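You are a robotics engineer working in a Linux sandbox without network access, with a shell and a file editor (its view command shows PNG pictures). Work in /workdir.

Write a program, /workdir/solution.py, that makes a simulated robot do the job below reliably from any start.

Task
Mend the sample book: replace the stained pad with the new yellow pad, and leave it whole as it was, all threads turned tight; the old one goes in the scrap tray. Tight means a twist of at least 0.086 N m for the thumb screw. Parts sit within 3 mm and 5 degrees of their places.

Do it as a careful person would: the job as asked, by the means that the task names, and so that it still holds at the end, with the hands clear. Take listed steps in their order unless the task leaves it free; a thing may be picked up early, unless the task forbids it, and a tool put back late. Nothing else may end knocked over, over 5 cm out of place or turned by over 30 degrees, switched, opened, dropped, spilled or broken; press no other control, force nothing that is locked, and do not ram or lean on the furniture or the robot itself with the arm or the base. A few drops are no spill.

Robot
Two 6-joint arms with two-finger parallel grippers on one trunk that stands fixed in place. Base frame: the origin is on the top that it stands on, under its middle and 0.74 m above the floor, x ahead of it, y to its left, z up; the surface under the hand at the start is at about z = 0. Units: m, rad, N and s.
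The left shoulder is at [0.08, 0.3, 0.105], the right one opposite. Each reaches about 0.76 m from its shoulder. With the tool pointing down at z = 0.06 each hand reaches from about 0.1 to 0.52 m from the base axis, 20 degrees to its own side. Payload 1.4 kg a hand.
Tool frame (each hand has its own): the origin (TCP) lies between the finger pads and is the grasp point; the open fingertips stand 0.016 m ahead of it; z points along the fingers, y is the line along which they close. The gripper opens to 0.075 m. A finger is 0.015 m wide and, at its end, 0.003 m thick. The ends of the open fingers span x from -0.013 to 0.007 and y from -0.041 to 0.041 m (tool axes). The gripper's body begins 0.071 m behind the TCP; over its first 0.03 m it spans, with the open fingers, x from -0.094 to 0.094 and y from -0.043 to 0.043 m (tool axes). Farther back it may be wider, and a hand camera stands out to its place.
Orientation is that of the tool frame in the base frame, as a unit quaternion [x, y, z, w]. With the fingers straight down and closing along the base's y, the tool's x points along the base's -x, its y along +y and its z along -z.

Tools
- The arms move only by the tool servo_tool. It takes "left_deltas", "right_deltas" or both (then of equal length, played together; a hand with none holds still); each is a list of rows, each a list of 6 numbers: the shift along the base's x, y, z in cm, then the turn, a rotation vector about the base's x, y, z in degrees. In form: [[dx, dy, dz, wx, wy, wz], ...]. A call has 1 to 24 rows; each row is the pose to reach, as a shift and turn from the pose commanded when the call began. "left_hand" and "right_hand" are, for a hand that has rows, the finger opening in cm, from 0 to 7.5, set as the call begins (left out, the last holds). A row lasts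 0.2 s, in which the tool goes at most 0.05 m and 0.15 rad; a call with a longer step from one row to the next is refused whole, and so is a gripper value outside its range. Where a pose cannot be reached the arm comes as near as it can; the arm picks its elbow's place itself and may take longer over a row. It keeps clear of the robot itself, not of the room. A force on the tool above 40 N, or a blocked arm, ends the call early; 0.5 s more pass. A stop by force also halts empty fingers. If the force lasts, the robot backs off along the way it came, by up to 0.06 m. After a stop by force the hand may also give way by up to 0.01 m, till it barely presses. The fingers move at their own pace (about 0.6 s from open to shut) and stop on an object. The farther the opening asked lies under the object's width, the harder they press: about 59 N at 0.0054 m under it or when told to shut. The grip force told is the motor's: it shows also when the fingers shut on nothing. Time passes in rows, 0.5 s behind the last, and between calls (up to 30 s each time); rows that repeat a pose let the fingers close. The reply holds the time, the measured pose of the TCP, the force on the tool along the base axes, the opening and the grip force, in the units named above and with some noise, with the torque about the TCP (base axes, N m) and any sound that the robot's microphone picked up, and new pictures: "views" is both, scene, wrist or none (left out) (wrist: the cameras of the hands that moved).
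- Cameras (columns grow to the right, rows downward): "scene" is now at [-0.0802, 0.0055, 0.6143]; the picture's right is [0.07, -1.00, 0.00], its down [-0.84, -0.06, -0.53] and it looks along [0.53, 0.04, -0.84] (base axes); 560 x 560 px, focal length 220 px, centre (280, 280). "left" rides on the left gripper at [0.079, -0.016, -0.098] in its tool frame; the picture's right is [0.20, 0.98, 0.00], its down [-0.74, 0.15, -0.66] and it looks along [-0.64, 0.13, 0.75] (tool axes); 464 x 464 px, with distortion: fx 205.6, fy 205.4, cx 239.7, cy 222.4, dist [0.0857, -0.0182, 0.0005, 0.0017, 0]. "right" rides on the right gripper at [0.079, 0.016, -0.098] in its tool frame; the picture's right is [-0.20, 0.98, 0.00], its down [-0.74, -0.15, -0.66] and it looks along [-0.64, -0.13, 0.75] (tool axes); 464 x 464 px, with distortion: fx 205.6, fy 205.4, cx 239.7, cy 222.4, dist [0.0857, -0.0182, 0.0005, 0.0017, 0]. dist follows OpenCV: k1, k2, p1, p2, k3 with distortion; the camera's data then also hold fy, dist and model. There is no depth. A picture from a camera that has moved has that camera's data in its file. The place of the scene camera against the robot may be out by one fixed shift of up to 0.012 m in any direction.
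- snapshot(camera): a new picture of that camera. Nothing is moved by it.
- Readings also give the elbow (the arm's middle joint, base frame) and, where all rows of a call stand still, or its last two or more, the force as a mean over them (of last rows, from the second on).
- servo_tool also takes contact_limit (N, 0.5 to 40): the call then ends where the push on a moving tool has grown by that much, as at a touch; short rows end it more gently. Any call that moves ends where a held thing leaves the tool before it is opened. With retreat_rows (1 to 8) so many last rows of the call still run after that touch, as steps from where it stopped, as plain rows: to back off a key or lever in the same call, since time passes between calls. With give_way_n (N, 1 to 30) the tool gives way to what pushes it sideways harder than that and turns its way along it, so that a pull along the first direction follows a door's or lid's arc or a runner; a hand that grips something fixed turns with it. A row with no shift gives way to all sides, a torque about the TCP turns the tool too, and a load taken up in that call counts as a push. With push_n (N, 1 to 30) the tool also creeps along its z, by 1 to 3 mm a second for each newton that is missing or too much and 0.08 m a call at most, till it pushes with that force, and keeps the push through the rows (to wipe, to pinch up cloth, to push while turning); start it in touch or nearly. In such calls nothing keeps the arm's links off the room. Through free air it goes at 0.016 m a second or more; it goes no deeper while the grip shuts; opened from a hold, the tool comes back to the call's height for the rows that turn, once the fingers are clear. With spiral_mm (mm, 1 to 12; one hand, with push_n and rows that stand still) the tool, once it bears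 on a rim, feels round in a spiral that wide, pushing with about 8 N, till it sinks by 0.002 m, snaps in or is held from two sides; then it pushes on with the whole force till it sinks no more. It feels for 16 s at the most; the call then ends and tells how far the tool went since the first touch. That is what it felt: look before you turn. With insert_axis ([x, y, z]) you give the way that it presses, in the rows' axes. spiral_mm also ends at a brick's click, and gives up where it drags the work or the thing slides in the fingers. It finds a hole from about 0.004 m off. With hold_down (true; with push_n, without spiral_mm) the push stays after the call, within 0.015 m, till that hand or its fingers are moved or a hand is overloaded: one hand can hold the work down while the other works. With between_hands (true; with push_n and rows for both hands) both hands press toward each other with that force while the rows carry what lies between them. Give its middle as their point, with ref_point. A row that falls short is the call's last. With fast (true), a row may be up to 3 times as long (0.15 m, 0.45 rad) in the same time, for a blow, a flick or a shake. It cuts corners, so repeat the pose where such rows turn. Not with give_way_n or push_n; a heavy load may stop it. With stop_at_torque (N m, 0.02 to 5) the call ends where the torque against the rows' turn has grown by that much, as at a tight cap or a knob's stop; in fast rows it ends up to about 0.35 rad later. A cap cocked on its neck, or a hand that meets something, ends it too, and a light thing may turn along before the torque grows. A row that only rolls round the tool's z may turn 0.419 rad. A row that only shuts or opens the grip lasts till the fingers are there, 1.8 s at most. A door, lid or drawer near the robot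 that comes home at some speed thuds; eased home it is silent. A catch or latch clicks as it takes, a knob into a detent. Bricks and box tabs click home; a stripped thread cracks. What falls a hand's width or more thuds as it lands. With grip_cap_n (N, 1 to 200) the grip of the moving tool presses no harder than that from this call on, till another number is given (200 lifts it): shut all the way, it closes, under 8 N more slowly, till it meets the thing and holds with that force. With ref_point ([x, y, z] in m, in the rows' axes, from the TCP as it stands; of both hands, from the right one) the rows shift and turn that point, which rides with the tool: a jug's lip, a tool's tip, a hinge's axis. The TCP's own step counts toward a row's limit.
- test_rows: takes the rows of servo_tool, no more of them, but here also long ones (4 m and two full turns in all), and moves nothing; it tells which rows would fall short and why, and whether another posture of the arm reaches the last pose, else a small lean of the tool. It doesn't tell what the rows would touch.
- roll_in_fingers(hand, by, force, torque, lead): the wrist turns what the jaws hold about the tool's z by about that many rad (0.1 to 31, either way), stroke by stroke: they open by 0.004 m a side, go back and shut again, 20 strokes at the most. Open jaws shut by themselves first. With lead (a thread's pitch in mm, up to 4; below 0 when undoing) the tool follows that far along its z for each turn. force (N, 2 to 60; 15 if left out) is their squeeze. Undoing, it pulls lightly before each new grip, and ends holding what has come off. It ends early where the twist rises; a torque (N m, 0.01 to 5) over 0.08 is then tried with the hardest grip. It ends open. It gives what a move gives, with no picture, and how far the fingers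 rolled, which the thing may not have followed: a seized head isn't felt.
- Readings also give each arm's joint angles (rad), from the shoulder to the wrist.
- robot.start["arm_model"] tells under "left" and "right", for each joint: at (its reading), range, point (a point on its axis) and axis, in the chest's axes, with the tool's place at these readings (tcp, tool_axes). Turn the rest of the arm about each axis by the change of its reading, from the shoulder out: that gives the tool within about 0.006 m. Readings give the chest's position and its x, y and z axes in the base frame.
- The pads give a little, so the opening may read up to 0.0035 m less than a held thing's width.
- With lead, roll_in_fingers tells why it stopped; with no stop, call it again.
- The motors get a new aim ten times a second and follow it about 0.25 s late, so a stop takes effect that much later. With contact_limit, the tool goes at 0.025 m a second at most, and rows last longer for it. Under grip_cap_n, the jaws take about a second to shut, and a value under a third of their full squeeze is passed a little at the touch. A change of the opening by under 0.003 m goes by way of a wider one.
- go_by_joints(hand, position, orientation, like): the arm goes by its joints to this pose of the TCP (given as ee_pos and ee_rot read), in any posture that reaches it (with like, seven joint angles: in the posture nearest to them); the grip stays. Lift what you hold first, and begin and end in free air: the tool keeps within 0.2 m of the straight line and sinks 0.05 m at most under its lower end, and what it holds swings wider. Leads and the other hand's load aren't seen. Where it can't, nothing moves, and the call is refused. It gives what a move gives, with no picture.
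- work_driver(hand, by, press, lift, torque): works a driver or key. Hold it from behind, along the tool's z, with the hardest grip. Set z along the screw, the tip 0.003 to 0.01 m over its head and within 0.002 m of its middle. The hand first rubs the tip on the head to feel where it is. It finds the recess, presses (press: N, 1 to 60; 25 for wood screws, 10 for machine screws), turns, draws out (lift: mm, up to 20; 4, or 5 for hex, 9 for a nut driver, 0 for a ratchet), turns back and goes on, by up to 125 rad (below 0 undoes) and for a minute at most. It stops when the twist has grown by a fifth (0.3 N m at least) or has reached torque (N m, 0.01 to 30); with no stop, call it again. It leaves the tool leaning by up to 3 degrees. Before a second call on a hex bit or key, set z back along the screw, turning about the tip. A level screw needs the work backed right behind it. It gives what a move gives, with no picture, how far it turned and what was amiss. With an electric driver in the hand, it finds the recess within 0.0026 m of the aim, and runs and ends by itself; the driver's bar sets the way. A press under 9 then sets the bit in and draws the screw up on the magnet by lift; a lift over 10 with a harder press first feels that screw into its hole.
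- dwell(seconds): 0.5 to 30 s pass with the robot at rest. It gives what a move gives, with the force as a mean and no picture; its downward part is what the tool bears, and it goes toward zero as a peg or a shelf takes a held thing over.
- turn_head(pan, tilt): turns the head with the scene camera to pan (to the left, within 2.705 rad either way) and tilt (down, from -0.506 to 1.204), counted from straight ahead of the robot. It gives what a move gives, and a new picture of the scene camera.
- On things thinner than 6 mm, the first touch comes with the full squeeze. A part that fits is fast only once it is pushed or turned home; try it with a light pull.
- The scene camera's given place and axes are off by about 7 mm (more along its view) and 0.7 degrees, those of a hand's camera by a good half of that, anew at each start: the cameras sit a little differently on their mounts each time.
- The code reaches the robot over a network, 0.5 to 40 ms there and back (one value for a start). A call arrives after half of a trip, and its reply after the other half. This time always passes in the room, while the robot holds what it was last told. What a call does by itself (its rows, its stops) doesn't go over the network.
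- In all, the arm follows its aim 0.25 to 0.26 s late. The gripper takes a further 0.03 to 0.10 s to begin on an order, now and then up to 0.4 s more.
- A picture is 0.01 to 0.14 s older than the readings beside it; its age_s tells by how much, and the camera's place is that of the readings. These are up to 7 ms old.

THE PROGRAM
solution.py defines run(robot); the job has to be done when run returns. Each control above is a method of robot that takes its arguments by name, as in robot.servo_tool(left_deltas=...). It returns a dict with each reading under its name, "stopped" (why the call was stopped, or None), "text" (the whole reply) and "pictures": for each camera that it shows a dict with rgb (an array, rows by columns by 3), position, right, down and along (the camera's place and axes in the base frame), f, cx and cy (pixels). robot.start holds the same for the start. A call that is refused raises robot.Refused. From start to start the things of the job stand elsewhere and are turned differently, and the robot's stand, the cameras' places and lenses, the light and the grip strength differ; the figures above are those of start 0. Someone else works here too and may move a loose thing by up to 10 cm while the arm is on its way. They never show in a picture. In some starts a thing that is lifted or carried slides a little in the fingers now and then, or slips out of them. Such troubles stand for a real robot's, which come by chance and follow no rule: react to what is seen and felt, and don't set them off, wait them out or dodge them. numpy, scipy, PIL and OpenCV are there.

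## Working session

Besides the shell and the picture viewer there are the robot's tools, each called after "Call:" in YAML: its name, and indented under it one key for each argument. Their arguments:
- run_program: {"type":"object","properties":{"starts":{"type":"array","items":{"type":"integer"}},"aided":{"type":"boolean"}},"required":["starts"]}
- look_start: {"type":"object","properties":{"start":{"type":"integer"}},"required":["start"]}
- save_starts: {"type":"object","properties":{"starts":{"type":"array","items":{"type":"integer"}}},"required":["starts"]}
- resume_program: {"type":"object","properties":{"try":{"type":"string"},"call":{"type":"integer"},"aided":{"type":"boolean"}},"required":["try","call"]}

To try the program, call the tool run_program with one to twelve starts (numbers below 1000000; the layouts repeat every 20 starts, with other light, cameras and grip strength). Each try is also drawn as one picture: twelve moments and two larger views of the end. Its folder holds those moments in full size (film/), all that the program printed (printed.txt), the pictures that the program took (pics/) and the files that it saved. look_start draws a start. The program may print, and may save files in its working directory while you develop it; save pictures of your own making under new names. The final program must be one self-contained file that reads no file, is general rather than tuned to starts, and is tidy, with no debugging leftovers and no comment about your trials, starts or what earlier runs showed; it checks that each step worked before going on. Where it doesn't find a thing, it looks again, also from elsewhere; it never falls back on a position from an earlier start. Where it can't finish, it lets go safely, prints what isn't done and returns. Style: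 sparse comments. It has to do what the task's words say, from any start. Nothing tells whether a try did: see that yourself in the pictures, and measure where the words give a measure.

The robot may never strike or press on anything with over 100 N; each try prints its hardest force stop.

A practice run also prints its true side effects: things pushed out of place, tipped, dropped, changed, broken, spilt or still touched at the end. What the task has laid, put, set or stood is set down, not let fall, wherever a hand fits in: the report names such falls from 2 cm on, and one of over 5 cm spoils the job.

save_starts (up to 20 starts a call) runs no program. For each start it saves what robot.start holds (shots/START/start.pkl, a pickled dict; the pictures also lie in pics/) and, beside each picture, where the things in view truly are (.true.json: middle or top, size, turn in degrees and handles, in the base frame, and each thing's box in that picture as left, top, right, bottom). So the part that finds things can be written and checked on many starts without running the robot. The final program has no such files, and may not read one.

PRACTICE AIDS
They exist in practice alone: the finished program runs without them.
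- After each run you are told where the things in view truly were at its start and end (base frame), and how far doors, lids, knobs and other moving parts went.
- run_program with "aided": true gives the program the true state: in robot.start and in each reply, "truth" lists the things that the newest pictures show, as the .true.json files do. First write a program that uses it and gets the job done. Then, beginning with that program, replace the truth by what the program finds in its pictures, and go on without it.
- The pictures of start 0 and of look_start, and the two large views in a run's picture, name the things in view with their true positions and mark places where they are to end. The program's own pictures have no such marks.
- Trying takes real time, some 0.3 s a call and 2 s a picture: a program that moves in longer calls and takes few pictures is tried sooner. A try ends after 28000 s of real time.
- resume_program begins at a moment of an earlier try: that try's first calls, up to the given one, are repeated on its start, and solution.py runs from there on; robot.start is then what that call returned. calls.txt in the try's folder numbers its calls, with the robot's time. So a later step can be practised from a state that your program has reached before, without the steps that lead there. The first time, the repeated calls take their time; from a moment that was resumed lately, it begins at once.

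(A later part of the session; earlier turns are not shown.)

Call:
run_program:
  starts: [0,1,2,3,4,5,6,7,10,11,13,15]
  aided: true

```text
start 0: the program ran to its end; ended at 496 s after 298 calls; force stops 0; side effects: none; picture: runs/017_start0/film.png
truly, at the start (base frame, m): blue pad middle [0.332, 0.023, 0.02], turned -90.0 degrees; green pad middle [0.332, 0.023, 0.029], turned -90.0 degrees; yellow pad middle [0.272, 0.248, 0.025], turned -90.0 degrees; titled cover middle [0.332, 0.023, 0.045], turned -90.0 degrees; thumb screw middle [0.347, 0.078, 0.049], turned -90.0 degrees; thumb screw middle [0.347, -0.032, 0.049], turned -90.0 degrees; stained pad middle [0.332, 0.023, 0.038], turned -90.0 degrees; scrap tray top [0.277, -0.202, 0.016], turned -90.0 degrees; scrap tray middle [0.277, -0.202, 0.023], turned -90.0 degrees; leaflet middle [0.635, 0.119, 0.133], turned -92.0 degrees; grey work board middle [0.357, 0.023, 0.012], turned -90.0 degrees; back cover middle [0.332, 0.023, 0.029], turned -90.0 degrees; blue paste cloth middle [0.282, -0.62, 0.027], its own corners [[0.344, -0.62, 0.015], [0.302, -0.696, 0.006], [0.351, -0.654, 0.006], [0.242, -0.529, 0.001]], 20% lying open; rag tray middle [0.387, -0.632, 0.007], turned -90.0 degrees; yellow duster middle [0.514, -0.643, 0.024], its own corners [[0.421, -0.615, 0.007], [0.455, -0.665, 0.006], [0.565, -0.721, 0.006], [0.52, -0.542, 0.016]], 25% lying open
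truly, at the end (base frame, m): blue pad middle [0.331, 0.023, 0.021], turned -90.0 degrees; green pad middle [0.331, 0.023, 0.03], turned -90.0 degrees; yellow pad middle [0.272, 0.248, 0.025], turned -90.0 degrees; titled cover middle [0.364, 0.248, 0.022], turned -90.0 degrees; thumb screw middle [0.441, 0.047, 0.027], turned 63.0 degrees; thumb screw middle [0.441, -0.001, 0.027], turned 53.0 degrees; stained pad middle [0.295, -0.118, 0.035], turned -90.0 degrees; scrap tray top [0.277, -0.202, 0.016], turned -90.0 degrees; scrap tray middle [0.277, -0.202, 0.023], turned -90.0 degrees; back cover middle [0.331, 0.023, 0.029], turned -90.0 degrees; grey work board middle [0.357, 0.023, 0.012], turned -90.0 degrees; leaflet middle [0.635, 0.119, 0.133], turned -92.0 degrees
FAILED Trouble('the right arm was stopped: stopped in row 14 (right hand): the held thing left the tool; the commanded pose is now the measured one')

start 1: the program ran to its end; ended at 855 s after 582 calls; force stops 0; side effects: samples screw0 is still touched; picture: runs/017_start1/film.png
truly, at the start (base frame, m): blue pad middle [0.332, 0.023, 0.02], turned -90.0 degrees; green pad middle [0.332, 0.023, 0.029], turned -90.0 degrees; yellow pad middle [0.272, 0.248, 0.025], turned -90.0 degrees; titled cover middle [0.332, 0.023, 0.045], turned -90.0 degrees; thumb screw middle [0.347, 0.078, 0.049], turned -90.0 degrees; thumb screw middle [0.347, -0.032, 0.049], turned -90.0 degrees; stained pad middle [0.332, 0.023, 0.038], turned -90.0 degrees; scrap tray top [0.277, -0.202, 0.016], turned -90.0 degrees; scrap tray middle [0.277, -0.202, 0.023], turned -90.0 degrees; grey work board middle [0.357, 0.023, 0.012], turned -90.0 degrees; back cover middle [0.332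, 0.023, 0.029], turned -90.0 degrees; leaflet middle [0.634, 0.02, 0.133], turned -87.0 degrees; blue paste cloth middle [0.282, -0.62, 0.027], its own corners [[0.344, -0.62, 0.015], [0.302, -0.696, 0.006], [0.351, -0.654, 0.006], [0.242, -0.529, 0.001]], 20% lying open; rag tray middle [0.387, -0.632, 0.007], turned -90.0 degrees; yellow duster middle [0.514, -0.643, 0.024], its own corners [[0.421, -0.615, 0.007], [0.455, -0.665, 0.006], [0.565, -0.721, 0.006], [0.52, -0.542, 0.016]], 25% lying open
truly, at the end (base frame, m): blue pad middle [0.332, 0.022, 0.021], turned -90.0 degrees; green pad middle [0.332, 0.022, 0.03], turned -90.0 degrees; yellow pad middle [0.332, 0.022, 0.039], turned -90.0 degrees; titled cover middle [0.333, 0.022, 0.046], turned -89.0 degrees; thumb screw middle [0.348, 0.077, 0.054], turned -159.0 degrees; thumb screw middle [0.442, -0.002, 0.027], turned 62.0 degrees; stained pad middle [0.278, -0.202, 0.021], turned -90.0 degrees; scrap tray top [0.277, -0.202, 0.016], turned -90.0 degrees; back cover middle [0.333, 0.022, 0.029], turned -90.0 degrees; grey work board middle [0.357, 0.023, 0.012], turned -90.0 degrees; scrap tray middle [0.277, -0.202, 0.023], turned -90.0 degrees; leaflet middle [0.634, 0.02, 0.133], turned -87.0 degrees; blue paste cloth middle [0.282, -0.62, 0.027], its own corners [[0.344, -0.62, 0.015], [0.302, -0.696, 0.006], [0.351, -0.654, 0.006], [0.242, -0.529, 0.001]], 20% lying open; rag tray middle [0.387, -0.632, 0.007], turned -90.0 degrees; yellow duster middle [0.514, -0.643, 0.024], its own corners [[0.421, -0.615, 0.007], [0.455, -0.665, 0.006], [0.565, -0.721, 0.006], [0.52, -0.542, 0.016]], 25% lying open
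FAILED Trouble('the left arm cannot reach its goal')

start 2: the program ran to its end; ended at 848 s after 569 calls; force stops 0; side effects: samples screw0 is still touched; picture: runs/017_start2/film.png
truly, at the start (base frame, m): blue pad middle [0.332, 0.023, 0.02], turned -90.0 degrees; green pad middle [0.332, 0.023, 0.029], turned -90.0 degrees; yellow pad middle [0.272, 0.248, 0.025], turned -90.0 degrees; titled cover middle [0.332, 0.023, 0.045], turned -90.0 degrees; thumb screw middle [0.347, 0.078, 0.049], turned -90.0 degrees; thumb screw middle [0.347, -0.032, 0.049], turned -90.0 degrees; stained pad middle [0.332, 0.023, 0.038], turned -90.0 degrees; scrap tray top [0.277, -0.202, 0.016], turned -90.0 degrees; scrap tray middle [0.277, -0.202, 0.023], turned -90.0 degrees; grey work board middle [0.357, 0.023, 0.012], turned -90.0 degrees; leaflet middle [0.637, 0.113, 0.133], turned -87.0 degrees; back cover middle [0.332, 0.023, 0.029], turned -90.0 degrees; blue paste cloth middle [0.282, -0.62, 0.027], its own corners [[0.344, -0.62, 0.015], [0.302, -0.696, 0.006], [0.351, -0.654, 0.006], [0.242, -0.529, 0.001]], 20% lying open; rag tray middle [0.387, -0.632, 0.007], turned -90.0 degrees; yellow duster middle [0.514, -0.643, 0.024], its own corners [[0.421, -0.615, 0.007], [0.455, -0.665, 0.006], [0.565, -0.721, 0.006], [0.52, -0.542, 0.016]], 25% lying open
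truly, at the end (base frame, m): blue pad middle [0.333, 0.022, 0.021], turned -90.0 degrees; green pad middle [0.333, 0.022, 0.03], turned -90.0 degrees; yellow pad middle [0.332, 0.022, 0.039], turned -90.0 degrees; titled cover middle [0.333, 0.022, 0.045], turned -90.0 degrees; thumb screw middle [0.348, 0.077, 0.054], turned -148.0 degrees; thumb screw middle [0.442, -0.002, 0.027], turned 62.0 degrees; stained pad middle [0.278, -0.205, 0.021], turned -90.0 degrees; scrap tray top [0.277, -0.202, 0.016], turned -90.0 degrees; back cover middle [0.333, 0.022, 0.029], turned -90.0 degrees; grey work board middle [0.357, 0.023, 0.012], turned -90.0 degrees; scrap tray middle [0.277, -0.202, 0.023], turned -90.0 degrees; leaflet middle [0.637, 0.113, 0.133], turned -87.0 degrees; blue paste cloth middle [0.282, -0.62, 0.027], its own corners [[0.344, -0.62, 0.015], [0.302, -0.696, 0.006], [0.351, -0.654, 0.006], [0.242, -0.529, 0.001]], 20% lying open; rag tray middle [0.387, -0.632, 0.007], turned -90.0 degrees; yellow duster middle [0.514, -0.643, 0.024], its own corners [[0.421, -0.615, 0.007], [0.455, -0.665, 0.006], [0.565, -0.721, 0.006], [0.52, -0.542, 0.016]], 25% lying open
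FAILED Trouble('the left arm cannot reach its goal')

start 3: the program ran to its end; ended at 751 s after 479 calls; force stops 0; side effects: samples screw0 is still touched; picture: runs/017_start3/film.png
truly, at the start (base frame, m): blue pad middle [0.332, -0.027, 0.02], turned -90.0 degrees; green pad middle [0.332, -0.027, 0.029], turned -90.0 degrees; yellow pad middle [0.272, 0.198, 0.025], turned -90.0 degrees; titled cover middle [0.332, -0.027, 0.045], turned -90.0 degrees; thumb screw middle [0.347, 0.028, 0.049], turned -90.0 degrees; thumb screw middle [0.347, -0.082, 0.049], turned -90.0 degrees; stained pad middle [0.332, -0.027, 0.038], turned -90.0 degrees; scrap tray top [0.277, -0.252, 0.016], turned -90.0 degrees; scrap tray middle [0.277, -0.252, 0.023], turned -90.0 degrees; grey work board middle [0.357, -0.027, 0.012], turned -90.0 degrees; back cover middle [0.332, -0.027, 0.029], turned -90.0 degrees; leaflet middle [0.648, -0.024, 0.133], turned -90.0 degrees; blue paste cloth middle [0.282, -0.67, 0.027], its own corners [[0.344, -0.67, 0.015], [0.302, -0.746, 0.006], [0.351, -0.704, 0.006], [0.242, -0.579, 0.001]], 20% lying open; rag tray middle [0.387, -0.682, 0.007], turned -90.0 degrees; yellow duster middle [0.514, -0.693, 0.024], its own corners [[0.421, -0.665, 0.007], [0.455, -0.715, 0.006], [0.565, -0.771, 0.006], [0.52, -0.592, 0.016]], 25% lying open
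truly, at the end (base frame, m): blue pad middle [0.332, -0.028, 0.021], turned -90.0 degrees; green pad middle [0.332, -0.028, 0.03], turned -90.0 degrees; yellow pad middle [0.332, -0.027, 0.039], turned -90.0 degrees; titled cover middle [0.332, -0.027, 0.045], turned -90.0 degrees; thumb screw middle [0.347, 0.027, 0.055], turned -169.0 degrees; thumb screw middle [0.442, -0.052, 0.027], turned 62.0 degrees; stained pad middle [0.277, -0.254, 0.021], turned -90.0 degrees; scrap tray top [0.277, -0.252, 0.016], turned -90.0 degrees; back cover middle [0.332, -0.028, 0.029], turned -90.0 degrees; grey work board middle [0.357, -0.027, 0.012], turned -90.0 degrees; scrap tray middle [0.277, -0.252, 0.023], turned -90.0 degrees; leaflet middle [0.648, -0.024, 0.133], turned -90.0 degrees; blue paste cloth middle [0.282, -0.67, 0.027], its own corners [[0.344, -0.67, 0.015], [0.302, -0.746, 0.006], [0.351, -0.704, 0.006], [0.242, -0.579, 0.001]], 20% lying open; rag tray middle [0.387, -0.682, 0.007], turned -90.0 degrees; yellow duster middle [0.514, -0.693, 0.024], its own corners [[0.421, -0.665, 0.007], [0.455, -0.715, 0.006], [0.565, -0.771, 0.006], [0.52, -0.592, 0.016]], 25% lying open
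FAILED Trouble('the left arm cannot reach its goal')

start 4: the program ran to its end; ended at 645 s after 371 calls; force stops 0; side effects: samples screw0 is still touched; picture: runs/017_start4/film.png
truly, at the start (base frame, m): blue pad middle [0.332, 0.073, 0.02], turned -90.0 degrees; green pad middle [0.332, 0.073, 0.029], turned -90.0 degrees; yellow pad middle [0.272, 0.298, 0.025], turned -90.0 degrees; titled cover middle [0.332, 0.073, 0.045], turned -90.0 degrees; thumb screw middle [0.347, 0.128, 0.049], turned -90.0 degrees; thumb screw middle [0.347, 0.018, 0.049], turned -90.0 degrees; stained pad middle [0.332, 0.073, 0.038], turned -90.0 degrees; scrap tray top [0.277, -0.152, 0.016], turned -90.0 degrees; scrap tray middle [0.277, -0.152, 0.023], turned -90.0 degrees; grey work board middle [0.357, 0.073, 0.012], turned -90.0 degrees; back cover middle [0.332, 0.073, 0.029], turned -90.0 degrees; rag tray middle [0.387, -0.582, 0.007], turned -90.0 degrees; blue paste cloth middle [0.282, -0.57, 0.027], its own corners [[0.344, -0.57, 0.015], [0.302, -0.646, 0.006], [0.351, -0.604, 0.006], [0.242, -0.479, 0.001]], 20% lying open; leaflet middle [0.641, 0.073, 0.133], turned -90.0 degrees; yellow duster middle [0.514, -0.593, 0.024], its own corners [[0.421, -0.565, 0.007], [0.455, -0.615, 0.006], [0.565, -0.671, 0.006], [0.52, -0.492, 0.016]], 25% lying open
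truly, at the end (base frame, m): blue pad middle [0.331, 0.072, 0.021], turned -90.0 degrees; green pad middle [0.331, 0.072, 0.03], turned -90.0 degrees; yellow pad middle [0.331, 0.073, 0.039], turned -90.0 degrees; titled cover middle [0.332, 0.072, 0.045], turned -90.0 degrees; thumb screw middle [0.347, 0.127, 0.056], turned -149.0 degrees; thumb screw middle [0.441, 0.05, 0.027], turned 78.0 degrees; stained pad middle [0.273, -0.151, 0.021], turned -90.0 degrees; scrap tray top [0.277, -0.152, 0.016], turned -90.0 degrees; back cover middle [0.331, 0.072, 0.029], turned -90.0 degrees; grey work board middle [0.357, 0.073, 0.012], turned -90.0 degrees; blue paste cloth middle [0.282, -0.57, 0.027], its own corners [[0.344, -0.57, 0.015], [0.302, -0.646, 0.006], [0.351, -0.604, 0.006], [0.242, -0.479, 0.001]], 20% lying open; scrap tray middle [0.277, -0.152, 0.023], turned -90.0 degrees; rag tray middle [0.387, -0.582, 0.007], turned -90.0 degrees; leaflet middle [0.641, 0.073, 0.133], turned -90.0 degrees; yellow duster middle [0.514, -0.593, 0.024], its own corners [[0.421, -0.565, 0.007], [0.455, -0.615, 0.006], [0.565, -0.671, 0.006], [0.52, -0.492, 0.016]], 25% lying open
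FAILED Trouble('the left arm cannot reach its goal')

start 5: the program ran to its end; ended at 665 s after 395 calls; force stops 0; side effects: samples screw0 is still touched; picture: runs/017_start5/film.png
truly, at the start (base frame, m): blue pad middle [0.282, 0.123, 0.02], turned -90.0 degrees; green pad middle [0.282, 0.123, 0.029], turned -90.0 degrees; yellow pad middle [0.222, 0.348, 0.025], turned -90.0 degrees; titled cover middle [0.282, 0.123, 0.045], turned -90.0 degrees; thumb screw middle [0.297, 0.178, 0.049], turned -90.0 degrees; thumb screw middle [0.297, 0.068, 0.049], turned -90.0 degrees; stained pad middle [0.282, 0.123, 0.038], turned -90.0 degrees; scrap tray top [0.227, -0.102, 0.016], turned -90.0 degrees; grey work board middle [0.307, 0.123, 0.012], turned -90.0 degrees; back cover middle [0.282, 0.123, 0.029], turned -90.0 degrees; leaflet middle [0.592, 0.131, 0.133], turned -92.0 degrees; rag tray middle [0.337, -0.532, 0.007], turned -90.0 degrees; scrap tray middle [0.227, -0.102, 0.023], turned -90.0 degrees; yellow duster middle [0.464, -0.543, 0.024], its own corners [[0.371, -0.515, 0.007], [0.405, -0.565, 0.006], [0.515, -0.621, 0.006], [0.47, -0.442, 0.016]], 25% lying open; blue paste cloth middle [0.232, -0.52, 0.027], its own corners [[0.294, -0.52, 0.015], [0.252, -0.596, 0.006], [0.301, -0.554, 0.006], [0.192, -0.429, 0.001]], 20% lying open
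truly, at the end (base frame, m): blue pad middle [0.281, 0.121, 0.021], turned -90.0 degrees; green pad middle [0.282, 0.121, 0.03], turned -90.0 degrees; yellow pad middle [0.281, 0.122, 0.039], turned -90.0 degrees; titled cover middle [0.282, 0.122, 0.046], turned -90.0 degrees; thumb screw middle [0.297, 0.177, 0.054], turned -152.0 degrees; thumb screw middle [0.391, 0.1, 0.027], turned 71.0 degrees; stained pad middle [0.226, -0.102, 0.021], turned -90.0 degrees; scrap tray top [0.227, -0.102, 0.016], turned -90.0 degrees; back cover middle [0.282, 0.122, 0.029], turned -90.0 degrees; grey work board middle [0.307, 0.123, 0.012], turned -90.0 degrees; blue paste cloth middle [0.232, -0.52, 0.027], its own corners [[0.294, -0.52, 0.015], [0.252, -0.596, 0.006], [0.301, -0.554, 0.006], [0.192, -0.429, 0.001]], 20% lying open; rag tray middle [0.337, -0.532, 0.007], turned -90.0 degrees; scrap tray middle [0.227, -0.102, 0.023], turned -90.0 degrees; leaflet middle [0.592, 0.131, 0.133], turned -92.0 degrees; yellow duster middle [0.464, -0.543, 0.024], its own corners [[0.371, -0.515, 0.007], [0.405, -0.565, 0.006], [0.515, -0.621, 0.006], [0.47, -0.442, 0.016]], 25% lying open
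FAILED Trouble('the left arm cannot reach its goal')

start 6: the program ran to its end; ended at 888 s after 607 calls; force stops 0; side effects: samples screw0 is still touched; picture: runs/017_start6/film.png
truly, at the start (base frame, m): blue pad middle [0.332, 0.073, 0.02], turned -90.0 degrees; green pad middle [0.332, 0.073, 0.029], turned -90.0 degrees; yellow pad middle [0.272, 0.298, 0.025], turned -90.0 degrees; titled cover middle [0.332, 0.073, 0.045], turned -90.0 degrees; thumb screw middle [0.347, 0.128, 0.049], turned -90.0 degrees; thumb screw middle [0.347, 0.018, 0.049], turned -90.0 degrees; stained pad middle [0.332, 0.073, 0.038], turned -90.0 degrees; scrap tray top [0.277, -0.152, 0.016], turned -90.0 degrees; scrap tray middle [0.277, -0.152, 0.023], turned -90.0 degrees; grey work board middle [0.357, 0.073, 0.012], turned -90.0 degrees; back cover middle [0.332, 0.073, 0.029], turned -90.0 degrees; leaflet middle [0.645, 0.097, 0.133], turned -89.0 degrees; rag tray middle [0.387, -0.582, 0.007], turned -90.0 degrees; blue paste cloth middle [0.282, -0.57, 0.027], its own corners [[0.344, -0.57, 0.015], [0.302, -0.646, 0.006], [0.351, -0.604, 0.006], [0.242, -0.479, 0.001]], 20% lying open; yellow duster middle [0.514, -0.593, 0.024], its own corners [[0.421, -0.565, 0.007], [0.455, -0.615, 0.006], [0.565, -0.671, 0.006], [0.52, -0.492, 0.016]], 25% lying open
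truly, at the end (base frame, m): blue pad middle [0.332, 0.071, 0.021], turned -90.0 degrees; green pad middle [0.332, 0.071, 0.03], turned -90.0 degrees; yellow pad middle [0.331, 0.073, 0.039], turned -90.0 degrees; titled cover middle [0.332, 0.071, 0.046], turned -90.0 degrees; thumb screw middle [0.347, 0.127, 0.054], turned -158.0 degrees; thumb screw middle [0.441, 0.049, 0.027], turned 51.0 degrees; stained pad middle [0.28, -0.153, 0.021], turned -90.0 degrees; scrap tray top [0.277, -0.152, 0.016], turned -90.0 degrees; back cover middle [0.332, 0.072, 0.03], turned -90.0 degrees; grey work board middle [0.357, 0.073, 0.012], turned -90.0 degrees; scrap tray middle [0.277, -0.152, 0.023], turned -90.0 degrees; blue paste cloth middle [0.282, -0.57, 0.027], its own corners [[0.344, -0.57, 0.015], [0.302, -0.646, 0.006], [0.351, -0.604, 0.006], [0.242, -0.479, 0.001]], 20% lying open; rag tray middle [0.387, -0.582, 0.007], turned -90.0 degrees; leaflet middle [0.645, 0.097, 0.133], turned -89.0 degrees; yellow duster middle [0.514, -0.593, 0.024], its own corners [[0.421, -0.565, 0.007], [0.455, -0.615, 0.006], [0.565, -0.671, 0.006], [0.52, -0.492, 0.016]], 25% lying open
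FAILED Trouble('the left arm cannot reach its goal')

start 7: the program ran to its end; ended at 748 s after 460 calls; force stops 0; side effects: samples screw0 is still touched; picture: runs/017_start7/film.png
truly, at the start (base frame, m): blue pad middle [0.332, 0.123, 0.02], turned -90.0 degrees; green pad middle [0.332, 0.123, 0.029], turned -90.0 degrees; yellow pad middle [0.272, 0.348, 0.025], turned -90.0 degrees; titled cover middle [0.332, 0.123, 0.045], turned -90.0 degrees; thumb screw middle [0.347, 0.178, 0.049], turned -90.0 degrees; thumb screw middle [0.347, 0.068, 0.049], turned -90.0 degrees; stained pad middle [0.332, 0.123, 0.038], turned -90.0 degrees; scrap tray top [0.277, -0.102, 0.016], turned -90.0 degrees; grey work board middle [0.357, 0.123, 0.012], turned -90.0 degrees; back cover middle [0.332, 0.123, 0.029], turned -90.0 degrees; scrap tray middle [0.277, -0.102, 0.023], turned -90.0 degrees; rag tray middle [0.387, -0.532, 0.007], turned -90.0 degrees; blue paste cloth middle [0.282, -0.52, 0.027], its own corners [[0.344, -0.52, 0.015], [0.302, -0.596, 0.006], [0.351, -0.554, 0.006], [0.242, -0.429, 0.001]], 20% lying open; leaflet middle [0.637, 0.117, 0.133], turned -93.0 degrees; yellow duster middle [0.514, -0.543, 0.024], its own corners [[0.421, -0.515, 0.007], [0.455, -0.565, 0.006], [0.565, -0.621, 0.006], [0.52, -0.442, 0.016]], 25% lying open
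truly, at the end (base frame, m): blue pad middle [0.332, 0.122, 0.021], turned -90.0 degrees; green pad middle [0.332, 0.122, 0.03], turned -90.0 degrees; yellow pad middle [0.331, 0.123, 0.039], turned -90.0 degrees; titled cover middle [0.332, 0.122, 0.046], turned -90.0 degrees; thumb screw middle [0.347, 0.177, 0.054], turned -161.0 degrees; thumb screw middle [0.441, 0.099, 0.027], turned 73.0 degrees; stained pad middle [0.275, -0.102, 0.021], turned -90.0 degrees; scrap tray top [0.277, -0.102, 0.016], turned -90.0 degrees; back cover middle [0.332, 0.122, 0.029], turned -90.0 degrees; grey work board middle [0.357, 0.123, 0.012], turned -90.0 degrees; blue paste cloth middle [0.282, -0.52, 0.027], its own corners [[0.344, -0.52, 0.015], [0.302, -0.596, 0.006], [0.351, -0.554, 0.006], [0.242, -0.429, 0.001]], 20% lying open; rag tray middle [0.387, -0.532, 0.007], turned -90.0 degrees; scrap tray middle [0.277, -0.102, 0.023], turned -90.0 degrees; leaflet middle [0.637, 0.117, 0.133], turned -93.0 degrees; yellow duster middle [0.514, -0.543, 0.024], its own corners [[0.421, -0.515, 0.007], [0.455, -0.565, 0.006], [0.565, -0.621, 0.006], [0.52, -0.442, 0.016]], 25% lying open
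FAILED Refused('row 1 steps farther than a row can; nothing moved')

start 10: the program ran to its end; ended at 737 s after 454 calls; force stops 0; side effects: samples screw0 is still touched; picture: runs/017_start10/film.png
truly, at the start (base frame, m): blue pad middle [0.332, -0.027, 0.02], turned -90.0 degrees; green pad middle [0.332, -0.027, 0.029], turned -90.0 degrees; yellow pad middle [0.272, 0.198, 0.025], turned -90.0 degrees; titled cover middle [0.332, -0.027, 0.045], turned -90.0 degrees; thumb screw middle [0.347, 0.028, 0.049], turned -90.0 degrees; thumb screw middle [0.347, -0.082, 0.049], turned -90.0 degrees; stained pad middle [0.332, -0.027, 0.038], turned -90.0 degrees; scrap tray top [0.277, -0.252, 0.016], turned -90.0 degrees; scrap tray middle [0.277, -0.252, 0.023], turned -90.0 degrees; grey work board middle [0.357, -0.027, 0.012], turned -90.0 degrees; back cover middle [0.332, -0.027, 0.029], turned -90.0 degrees; leaflet middle [0.634, -0.1, 0.133], turned -93.0 degrees; blue paste cloth middle [0.282, -0.67, 0.027], its own corners [[0.344, -0.67, 0.015], [0.302, -0.746, 0.006], [0.351, -0.704, 0.006], [0.242, -0.579, 0.001]], 20% lying open; rag tray middle [0.387, -0.682, 0.007], turned -90.0 degrees; yellow duster middle [0.514, -0.693, 0.024], its own corners [[0.421, -0.665, 0.007], [0.455, -0.715, 0.006], [0.565, -0.771, 0.006], [0.52, -0.592, 0.016]], 25% lying open
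truly, at the end (base frame, m): blue pad middle [0.332, -0.028, 0.021], turned -90.0 degrees; green pad middle [0.332, -0.028, 0.03], turned -90.0 degrees; yellow pad middle [0.332, -0.028, 0.039], turned -90.0 degrees; titled cover middle [0.332, -0.028, 0.045], turned -90.0 degrees; thumb screw middle [0.347, 0.027, 0.054], turned -160.0 degrees; thumb screw middle [0.441, -0.052, 0.027], turned 66.0 degrees; stained pad middle [0.278, -0.254, 0.021], turned -90.0 degrees; scrap tray top [0.277, -0.252, 0.016], turned -90.0 degrees; back cover middle [0.332, -0.028, 0.029], turned -90.0 degrees; grey work board middle [0.357, -0.027, 0.012], turned -90.0 degrees; scrap tray middle [0.277, -0.252, 0.023], turned -90.0 degrees; leaflet middle [0.634, -0.1, 0.133], turned -93.0 degrees; blue paste cloth middle [0.282, -0.67, 0.027], its own corners [[0.344, -0.67, 0.015], [0.302, -0.746, 0.006], [0.351, -0.704, 0.006], [0.242, -0.579, 0.001]], 20% lying open; rag tray middle [0.387, -0.682, 0.007], turned -90.0 degrees; yellow duster middle [0.514, -0.693, 0.024], its own corners [[0.421, -0.665, 0.007], [0.455, -0.715, 0.006], [0.565, -0.771, 0.006], [0.52, -0.592, 0.016]], 25% lying open
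FAILED Trouble('the left arm cannot reach its goal')

start 11: the program ran to its end; ended at 581 s after 333 calls; force stops 0; side effects: none; picture: runs/017_start11/film.png
truly, at the start (base frame, m): blue pad middle [0.282, 0.123, 0.02], turned -90.0 degrees; green pad middle [0.282, 0.123, 0.029], turned -90.0 degrees; yellow pad middle [0.222, 0.348, 0.025], turned -90.0 degrees; titled cover middle [0.282, 0.123, 0.045], turned -90.0 degrees; thumb screw middle [0.297, 0.178, 0.049], turned -90.0 degrees; thumb screw middle [0.297, 0.068, 0.049], turned -90.0 degrees; stained pad middle [0.282, 0.123, 0.038], turned -90.0 degrees; scrap tray top [0.227, -0.102, 0.016], turned -90.0 degrees; grey work board middle [0.307, 0.123, 0.012], turned -90.0 degrees; back cover middle [0.282, 0.123, 0.029], turned -90.0 degrees; rag tray middle [0.337, -0.532, 0.007], turned -90.0 degrees; yellow duster middle [0.464, -0.543, 0.024], its own corners [[0.371, -0.515, 0.007], [0.405, -0.565, 0.006], [0.515, -0.621, 0.006], [0.47, -0.442, 0.016]], 25% lying open; scrap tray middle [0.227, -0.102, 0.023], turned -90.0 degrees; blue paste cloth middle [0.232, -0.52, 0.027], its own corners [[0.294, -0.52, 0.015], [0.252, -0.596, 0.006], [0.301, -0.554, 0.006], [0.192, -0.429, 0.001]], 20% lying open; leaflet middle [0.591, 0.016, 0.133], turned -91.0 degrees
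truly, at the end (base frame, m): blue pad middle [0.281, 0.122, 0.021], turned -90.0 degrees; green pad middle [0.281, 0.122, 0.03], turned -90.0 degrees; yellow pad middle [0.281, 0.122, 0.039], turned -90.0 degrees; titled cover middle [0.306, 0.31, 0.022], turned -91.0 degrees; thumb screw middle [0.391, 0.147, 0.027], turned 56.0 degrees; thumb screw middle [0.392, 0.099, 0.027], turned 72.0 degrees; stained pad middle [0.23, -0.101, 0.021], turned -90.0 degrees; scrap tray top [0.227, -0.102, 0.016], turned -90.0 degrees; back cover middle [0.281, 0.122, 0.029], turned -90.0 degrees; grey work board middle [0.307, 0.123, 0.012], turned -90.0 degrees; blue paste cloth middle [0.232, -0.52, 0.027], its own corners [[0.294, -0.52, 0.015], [0.252, -0.596, 0.006], [0.301, -0.554, 0.006], [0.192, -0.429, 0.001]], 20% lying open; rag tray middle [0.337, -0.532, 0.007], turned -90.0 degrees; scrap tray middle [0.227, -0.102, 0.023], turned -90.0 degrees; yellow duster middle [0.464, -0.543, 0.024], its own corners [[0.371, -0.515, 0.007], [0.405, -0.565, 0.006], [0.515, -0.621, 0.006], [0.47, -0.442, 0.016]], 25% lying open; leaflet middle [0.591, 0.016, 0.133], turned -91.0 degrees
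FAILED Trouble('the left arm was stopped: stopped in row 11 (left hand): the held thing left the tool; the commanded pose is now the measured one')

start 13: the program ran to its end; ended at 1035 s after 772 calls; force stops 0; side effects: samples screw0 is still touched; picture: runs/017_start13/film.png
truly, at the start (base frame, m): blue pad middle [0.332, -0.027, 0.02], turned -90.0 degrees; green pad middle [0.332, -0.027, 0.029], turned -90.0 degrees; yellow pad middle [0.272, 0.198, 0.025], turned -90.0 degrees; titled cover middle [0.332, -0.027, 0.045], turned -90.0 degrees; thumb screw middle [0.347, 0.028, 0.049], turned -90.0 degrees; thumb screw middle [0.347, -0.082, 0.049], turned -90.0 degrees; scrap tray top [0.277, -0.252, 0.016], turned -90.0 degrees; scrap tray middle [0.277, -0.252, 0.023], turned -90.0 degrees; grey work board middle [0.357, -0.027, 0.012], turned -90.0 degrees; back cover middle [0.332, -0.027, 0.029], turned -90.0 degrees; leaflet middle [0.636, -0.038, 0.133], turned -93.0 degrees; blue paste cloth middle [0.282, -0.67, 0.027], its own corners [[0.344, -0.67, 0.015], [0.302, -0.746, 0.006], [0.351, -0.704, 0.006], [0.242, -0.579, 0.001]], 20% lying open; rag tray middle [0.387, -0.682, 0.007], turned -90.0 degrees; yellow duster middle [0.514, -0.693, 0.024], its own corners [[0.421, -0.665, 0.007], [0.455, -0.715, 0.006], [0.565, -0.771, 0.006], [0.52, -0.592, 0.016]], 25% lying open
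truly, at the end (base frame, m): blue pad middle [0.333, -0.027, 0.02], turned -90.0 degrees; green pad middle [0.333, -0.027, 0.029], turned -90.0 degrees; yellow pad middle [0.332, -0.026, 0.038], turned -90.0 degrees; titled cover middle [0.333, -0.027, 0.045], turned -90.0 degrees; thumb screw middle [0.35, 0.028, 0.056], turned -159.0 degrees; thumb screw middle [0.442, -0.052, 0.027], turned 68.0 degrees; stained pad middle [0.277, -0.253, 0.021], turned -90.0 degrees; scrap tray top [0.277, -0.252, 0.016], turned -90.0 degrees; back cover middle [0.333, -0.027, 0.029], turned -90.0 degrees; grey work board middle [0.357, -0.027, 0.012], turned -90.0 degrees; scrap tray middle [0.277, -0.252, 0.023], turned -90.0 degrees; leaflet middle [0.636, -0.038, 0.133], turned -93.0 degrees; blue paste cloth middle [0.282, -0.67, 0.027], its own corners [[0.344, -0.67, 0.015], [0.302, -0.746, 0.006], [0.351, -0.704, 0.006], [0.242, -0.579, 0.001]], 20% lying open; rag tray middle [0.387, -0.682, 0.007], turned -90.0 degrees; yellow duster middle [0.514, -0.693, 0.024], its own corners [[0.421, -0.665, 0.007], [0.455, -0.715, 0.006], [0.565, -0.771, 0.006], [0.52, -0.592, 0.016]], 25% lying open
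FAILED Trouble('the left thumb screw would not go into place')

start 15: the program ran to its end; ended at 675 s after 419 calls; force stops 0; side effects: samples screw0 is still touched; picture: runs/017_start15/film.png
truly, at the start (base frame, m): blue pad middle [0.282, 0.023, 0.02], turned -90.0 degrees; green pad middle [0.282, 0.023, 0.029], turned -90.0 degrees; yellow pad middle [0.222, 0.248, 0.025], turned -90.0 degrees; titled cover middle [0.282, 0.023, 0.045], turned -90.0 degrees; thumb screw middle [0.297, 0.078, 0.049], turned -90.0 degrees; thumb screw middle [0.297, -0.032, 0.049], turned -90.0 degrees; stained pad middle [0.282, 0.023, 0.038], turned -90.0 degrees; scrap tray top [0.227, -0.202, 0.016], turned -90.0 degrees; scrap tray middle [0.227, -0.202, 0.023], turned -90.0 degrees; grey work board middle [0.307, 0.023, 0.012], turned -90.0 degrees; back cover middle [0.282, 0.023, 0.029], turned -90.0 degrees; leaflet middle [0.581, 0.028, 0.133], turned -93.0 degrees; rag tray middle [0.337, -0.632, 0.007], turned -90.0 degrees; yellow duster middle [0.464, -0.643, 0.024], its own corners [[0.371, -0.615, 0.007], [0.405, -0.665, 0.006], [0.515, -0.721, 0.006], [0.47, -0.542, 0.016]], 25% lying open; blue paste cloth middle [0.232, -0.62, 0.027], its own corners [[0.294, -0.62, 0.015], [0.252, -0.696, 0.006], [0.301, -0.654, 0.006], [0.192, -0.529, 0.001]], 20% lying open
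truly, at the end (base frame, m): blue pad middle [0.281, 0.022, 0.021], turned -90.0 degrees; green pad middle [0.281, 0.022, 0.03], turned -90.0 degrees; yellow pad middle [0.281, 0.023, 0.039], turned -90.0 degrees; titled cover middle [0.281, 0.022, 0.045], turned -90.0 degrees; thumb screw middle [0.349, 0.063, 0.065], turned 67.0 degrees; thumb screw middle [0.392, -0.001, 0.027], turned 51.0 degrees; stained pad middle [0.227, -0.203, 0.021], turned -90.0 degrees; scrap tray top [0.227, -0.202, 0.016], turned -90.0 degrees; grey work board middle [0.307, 0.023, 0.012], turned -90.0 degrees; back cover middle [0.281, 0.022, 0.029], turned -90.0 degrees; scrap tray middle [0.227, -0.202, 0.023], turned -90.0 degrees; leaflet middle [0.581, 0.028, 0.133], turned -93.0 degrees; blue paste cloth middle [0.232, -0.62, 0.027], its own corners [[0.294, -0.62, 0.015], [0.252, -0.696, 0.006], [0.301, -0.654, 0.006], [0.192, -0.529, 0.001]], 20% lying open; rag tray middle [0.337, -0.632, 0.007], turned -90.0 degrees; yellow duster middle [0.464, -0.643, 0.024], its own corners [[0.371, -0.615, 0.007], [0.405, -0.665, 0.006], [0.515, -0.721, 0.006], [0.47, -0.542, 0.016]], 25% lying open
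FAILED Trouble('the left arm cannot reach its goal')
```

```bash
cd /workdir && grep -v ' look ' runs/017_start4/notes.txt | cut -c1-170; for s in 0 1 2 3 4 5 6 7 10 11 13 15; do tail -1 runs/017_start$s/notes.txt; done
```

```text
16 CHECKPOINT begun t=29
90 lifted 4.9 follows -0.4 [15.36 54.9  56.05 -0.32 -0.83  0.04] true ([15, 54, 58], 152.0, 1)
90 CHECKPOINT outl t=172
104 above [ 0.76  0.32 11.25  0.38  0.07 -0.29] true ([111, 24, 38], 154.0, 0)
105 pressed [-0.44  0.73  3.94  0.73  1.01 -0.37] true ([110, 25, 31], 154.0, 1)
107 down [-0.38  0.73  0.29  0.34  0.25 -0.28] true ([109, 25, 27], 154.0, 1)
114 parked [ 0.03 -1.2  -0.54  0.41  0.2  -0.  ] true ([109, 25, 27], 154.0, 0)
114 CHECKPOINT parkedl t=206
187 lifted 4.7 follows -0.1 [ 15.23 -55.19  55.9   -0.71  -0.98  -0.21] true ([15, -56, 58], 150.0, 1)
187 CHECKPOINT outr t=356
201 above [ 0.76 -0.1  10.96  0.32 -0.19 -0.43] true ([111, -24, 37], 168.0, 0)
202 pressed [-0.77  0.72  1.07  0.94  0.99 -0.43] true ([109, -23, 28], 168.0, 1)
203 down [-0.69  0.87  1.49  0.88  0.96 -0.43] true ([109, -23, 28], 168.0, 1)
207 parked [-0.85  0.48  0.5   0.11 -0.59 -0.  ] true ([109, -23, 27], 168.0, 0)
207 CHECKPOINT parkedr t=381
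212 found [-0.79 -0.63 43.   -0.    0.   -0.11] true ([0, -1, 45], 0.0, 0)
223 lifted [-1.61 -0.44 52.45 -0.08 -0.25 -0.29] true ([-1, -1, 55], 0.0, 0)
231 down [-0.02 -0.77  0.2   0.05  0.32 -0.13] true ([30, 224, 22], 0.0, 0)
236 set [ 0.18 -0.87  0.05  0.2  -0.01 -0.14] true ([30, 224, 22], 0.0, 0)
236 CHECKPOINT cover t=425
244 found [-0.56 -0.69 34.   -0.    0.   -0.11] true ([-1, -1, 39], 0.0, 0)
254 lifted [-0.15  0.69 57.76  0.4  -0.5  -0.06] true ([0, 0, 62], 0.0, 1)
263 down [-0.57  0.91  0.56 -0.02  0.06  0.04] true ([-56, -225, 21], 0.0, 0)
268 set [-3.9   1.8   0.37 -0.04  0.46 -0.  ] true ([-59, -224, 21], 0.0, 0)
268 CHECKPOINT old t=477
276 found [-60.2  224.57  20.     0.    -0.    -0.02] true ([-60, 225, 25], 0.0, 0)
283 lifted [-60.3  224.27  56.34  -0.09  -1.14   0.22] true ([-60, 225, 61], 0.0, 1)
285 CHECKPOINT overn t=512
296 above [ 0.04 -0.57 15.01 -0.22 -0.02  0.  ] true ([0, -1, 53], 0.0, 0)
297 pressed [-1.27  0.93  3.49  1.1   1.41  0.05] true ([-1, 0, 42], 0.0, 2)
299 down [-1.05  0.4   0.62  0.03  0.45  0.18] true ([-1, 0, 39], 0.0, 0)
304 stacked [-0.33  0.36 -1.03 -1.22  0.42 -0.4 ] true ([-1, 0, 39], 0.0, 0)
304 CHECKPOINT stacked t=534
309 found [ 30.15 223.87  20.    -0.     0.    -0.16] true ([30, 224, 22], 0.0, 0)
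320 lifted [ 29.63 223.94  53.58  -0.08  -0.13  -0.08] true ([30, 224, 56], 0.0, 0)
321 CHECKPOINT overc t=564
327 above [ 0.4  -0.18  6.37  0.06  0.17 -0.13] true ([0, -1, 51], 0.0, 0)
328 pressed [-0.24  0.64  0.25  0.75  0.93 -0.05] true ([0, -1, 46], 0.0, 1)
329 down [-0.26  0.32  0.85  0.47  0.8  -0.12] true ([0, -1, 46], 0.0, 1)
336 stacked [-0.23  0.28  0.14  0.11  0.13 -0.26] true ([0, -1, 45], 0.0, 0)
336 CHECKPOINT covered t=581
351 gripped [109.11  26.19  23.46   0.41   0.2   -0.01] true ([109, 25, 27], 154.0, 0)
361 CHECKPOINT overl t=637
369 above [ 0.24 -0.57  6.46  0.15  0.45  0.35] true ([16, 54, 61], -59.0, 1)
370 pressed [-0.75 -0.4   0.6   0.73  1.27  0.3 ] true ([15, 54, 56], -59.0, 1)
371 down [-0.75  0.17  1.17  0.73  1.19  0.41] true ([15, 54, 56], -59.0, 1)
371 CHECKPOINT inl t=645
Traceback (most recent call last):
  File "/workdir/dev.py", line 70, in guarded
    try: f()
         ~^^
  File "solution.py", line 5, in <lambda>
    guarded(w, lambda: flow(w))
                       ~~~~^^^
  File "/workdir/flow.py", line 12, in flow
    f(); w.save(n)
    ~^^
  File "/workdir/flow.py", line 9, in <lambda>
    ('tightl', lambda: w.screw_in(w.screws[0], POSTS[0])), ('tightr', lambda: w.screw_in(w.screws[1], POSTS[1])), ('done', lambda: [w.withdraw(a) for a in w.arms])]
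                       ~~~~~~~~~~^^^^^^^^^^^^^^^^^^^^^^^
  File "/workdir/src/f_job.py", line 266, in screw_in
    self.tighten(arm, screw, low, high)
    ~~~~~~~~~~~~^^^^^^^^^^^^^^^^^^^^^^^
  File "/workdir/src/f_job.py", line 274, in tighten
    self.turn(arm, screw, high, high - free / count)
    ~~~~~~~~~^^^^^^^^^^^^^^^^^^^^^^^^^^^^^^^^^^^^^^^
  File "/workdir/src/f_job.py", line 164, in turn
    self.swing(arm, screw.pose[:3, 3] + UP * (HOLD - MM), start, end, rise, 0.22)
    ~~~~~~~~~~^^^^^^^^^^^^^^^^^^^^^^^^^^^^^^^^^^^^^^^^^^^^^^^^^^^^^^^^^^^^^^^^^^^
  File "/workdir/src/f_job.py", line 149, in swing
    path.append(arm.eased(frame(pointing(start + t * (end - start)), centre + UP * rise * t), path[-1], 0.02))
                ~~~~~~~~~^^^^^^^^^^^^^^^^^^^^^^^^^^^^^^^^^^^^^^^^^^^^^^^^^^^^^^^^^^^^^^^^^^^^^^^^^^^^^^^^^^^^
  File "/workdir/src/d_arm.py", line 132, in eased
    raise Trouble(f'the {self.name} arm cannot reach its goal')
d_arm.Trouble: the left arm cannot reach its goal

real 620 sim 645.2
real 511 sim 496.5
real 824 sim 855.2
real 871 sim 848.2
real 738 sim 750.9
real 620 sim 645.2
real 641 sim 664.8
real 884 sim 887.8
real 747 sim 748.1
real 697 sim 736.6
real 549 sim 581.5
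real 1291 sim 1034.5
real 692 sim 675.0
```

```bash
cd /workdir && cat > tmp/s.py <<'E'
import sys,re,glob
run=int(sys.argv[1])
for d in sorted(glob.glob(f'/workdir/runs/{run:03d}_*'),key=lambda s:int(s.split('start')[-1])):
    row=[]; na=0; last=0
    for l in open(d+'/notes.txt'):
        if ' above ' in l: na+=1
        m=re.match(r'(\d+) CHECKPOINT (\w+)',l)
        if m:
            row.append(f'{m[2]}:{int(m[1])-last}'+(f'/{na}' if na else '')); na=0; last=int(m[1])
    print(d.split('start')[-1].rjust(3),' '.join(row), f'+{na}' if na else '')
E
python3 tmp/s.py 17; grep -A400 'overl' runs/017_start13/notes.txt | grep -v ' look ' | cut -c1-120 | head -32
```

```text
  0 begun:16 outl:90 parkedl:27/1 outr:84 parkedr:28/1 cover:33 
  1 begun:16 outl:69 parkedl:22/1 outr:129 parkedr:31/1 cover:37 old:33 overn:16 stacked:26/1 overc:18 covered:43/1 overl:41 inl:101/9 
  2 begun:16 outl:74 parkedl:36/2 outr:108 parkedr:27/1 cover:27 old:32 overn:17 stacked:37/1 overc:16 covered:131/7 overl:34 inl:14/3 
  3 begun:15 outl:83 parkedl:31/1 outr:135 parkedr:27/1 cover:34 old:33 overn:16 stacked:43/1 overc:15 covered:14/1 overl:25 inl:8/1 
  4 begun:16 outl:74 parkedl:24/1 outr:73 parkedr:20/1 cover:29 old:32 overn:17 stacked:19/1 overc:17 covered:15/1 overl:25 inl:10/1 
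  5 begun:17 outl:75 parkedl:17/1 outr:79 parkedr:26/1 cover:32 old:43 overn:16 stacked:13/1 overc:16 covered:12/1 overl:32 inl:17/1 
  6 begun:16 outl:111 parkedl:23/1 outr:73 parkedr:25/1 cover:31 old:32 overn:22 stacked:139/7 overc:17 covered:86/7 overl:26 inl:6/1 
  7 begun:17 outl:75 parkedl:35/1 outr:74 parkedr:32/1 cover:36 old:44 overn:16 stacked:53/4 overc:17 covered:18/1 overl:26 inl:15/1 
 10 begun:15 outl:74 parkedl:27/1 outr:110 parkedr:26/1 cover:29 old:34 overn:15 stacked:39/1 overc:15 covered:33/3 overl:29 inl:8/1 
 11 begun:17 outl:81 parkedl:28/1 outr:74 parkedr:22/1 cover:33 old:34 overn:17 stacked:12/1 
 13 begun:15 outl:88 parkedl:31/1 outr:104 parkedr:25/1 cover:35 old:36 overn:16 stacked:12/1 overc:17 covered:14/1 overl:28 +12
 15 begun:15 outl:78 parkedl:23/1 outr:83 parkedr:21/1 cover:31 old:37 overn:15 stacked:62/1 overc:15 covered:18/1 
421 CHECKPOINT overl t=704
427 above [ 0.32 -0.32  6.47  0.3   0.41  0.37] true ([16, 54, 57], -71.0, 0)
428 pressed [-0.01 -0.26  5.06  0.4   0.56  0.35] true ([16, 54, 56], -71.0, 0)
429 above [ 0.52 -0.26  6.01  0.35  0.44  0.27] true ([16, 54, 56], -71.0, 0)
430 pressed [ 0.7  -0.27  5.96  0.4   0.4   0.28] true ([16, 54, 56], -71.0, 0)
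466 above [ 0.13 -1.13  6.47  0.32  1.05  1.32] true ([15, 53, 57], -70.0, 1)
467 pressed [ 0.13 -1.15  5.08  0.43  1.18  1.32] true ([16, 53, 56], -70.0, 1)
526 above [ 0.84 -0.02  6.24 -0.01 -0.17  0.23] true ([17, 55, 57], -71.0, 1)
527 pressed [ 0.84 -0.08  5.04  0.07 -0.05  0.15] true ([17, 55, 56], -71.0, 1)
568 above [-0.36 -0.85  6.18  0.19  0.3   0.56] true ([16, 54, 56], -71.0, 1)
569 pressed [-0.33 -0.87  5.06  0.24  0.38  0.56] true ([16, 54, 56], -71.0, 1)
606 above [ 0.71 -0.77  6.25  0.14  0.23  0.58] true ([18, 54, 57], -71.0, 0)
607 pressed [ 0.72 -0.73  5.1   0.25  0.34  0.58] true ([18, 54, 56], -71.0, 0)
634 above [0.17 0.19 6.17 0.69 0.6  1.15] true ([17, 55, 56], -70.0, 1)
635 pressed [0.01 0.08 5.15 0.73 0.69 1.15] true ([17, 55, 56], -70.0, 1)
662 above [-0.46 -1.43  6.39  0.56  0.78  1.09] true ([16, 53, 57], -70.0, 1)
663 pressed [-0.53 -1.38  5.03  0.65  0.88  1.12] true ([17, 53, 56], -70.0, 1)
709 above [ 1.65 -0.45  6.53  0.58  0.61  1.36] true ([19, 54, 57], -69.0, 1)
710 pressed [ 1.61 -0.45  5.16  0.66  0.71  1.28] true ([19, 54, 56], -69.0, 1)
748 above [-0.87 -0.01  5.66  0.53  0.59  1.54] true ([16, 55, 56], -69.0, 0)
749 pressed [-1.33  0.57  2.78  0.93  0.93  1.57] true ([16, 55, 54], -69.0, 0)
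755 above [ 0.68 -1.81  6.03  0.22  0.2   0.49] true ([17, 53, 56], -70.0, 0)
756 pressed [ 0.65 -1.72  4.77  0.36  0.29  0.46] true ([17, 53, 56], -70.0, 0)
771 above [0.98 0.45 6.29 0.42 0.36 1.07] true ([18, 55, 57], -69.0, 0)
772 pressed [0.91 0.6  5.14 0.56 0.47 1.07] true ([18, 55, 56], -69.0, 0)
Traceback (most recent call last):
  File "/workdir/dev.py", line 70, in guarded
    try: f()
         ~^^
  File "solution.py", line 5, in <lambda>
    guarded(w, lambda: flow(w))
                       ~~~~^^^
```

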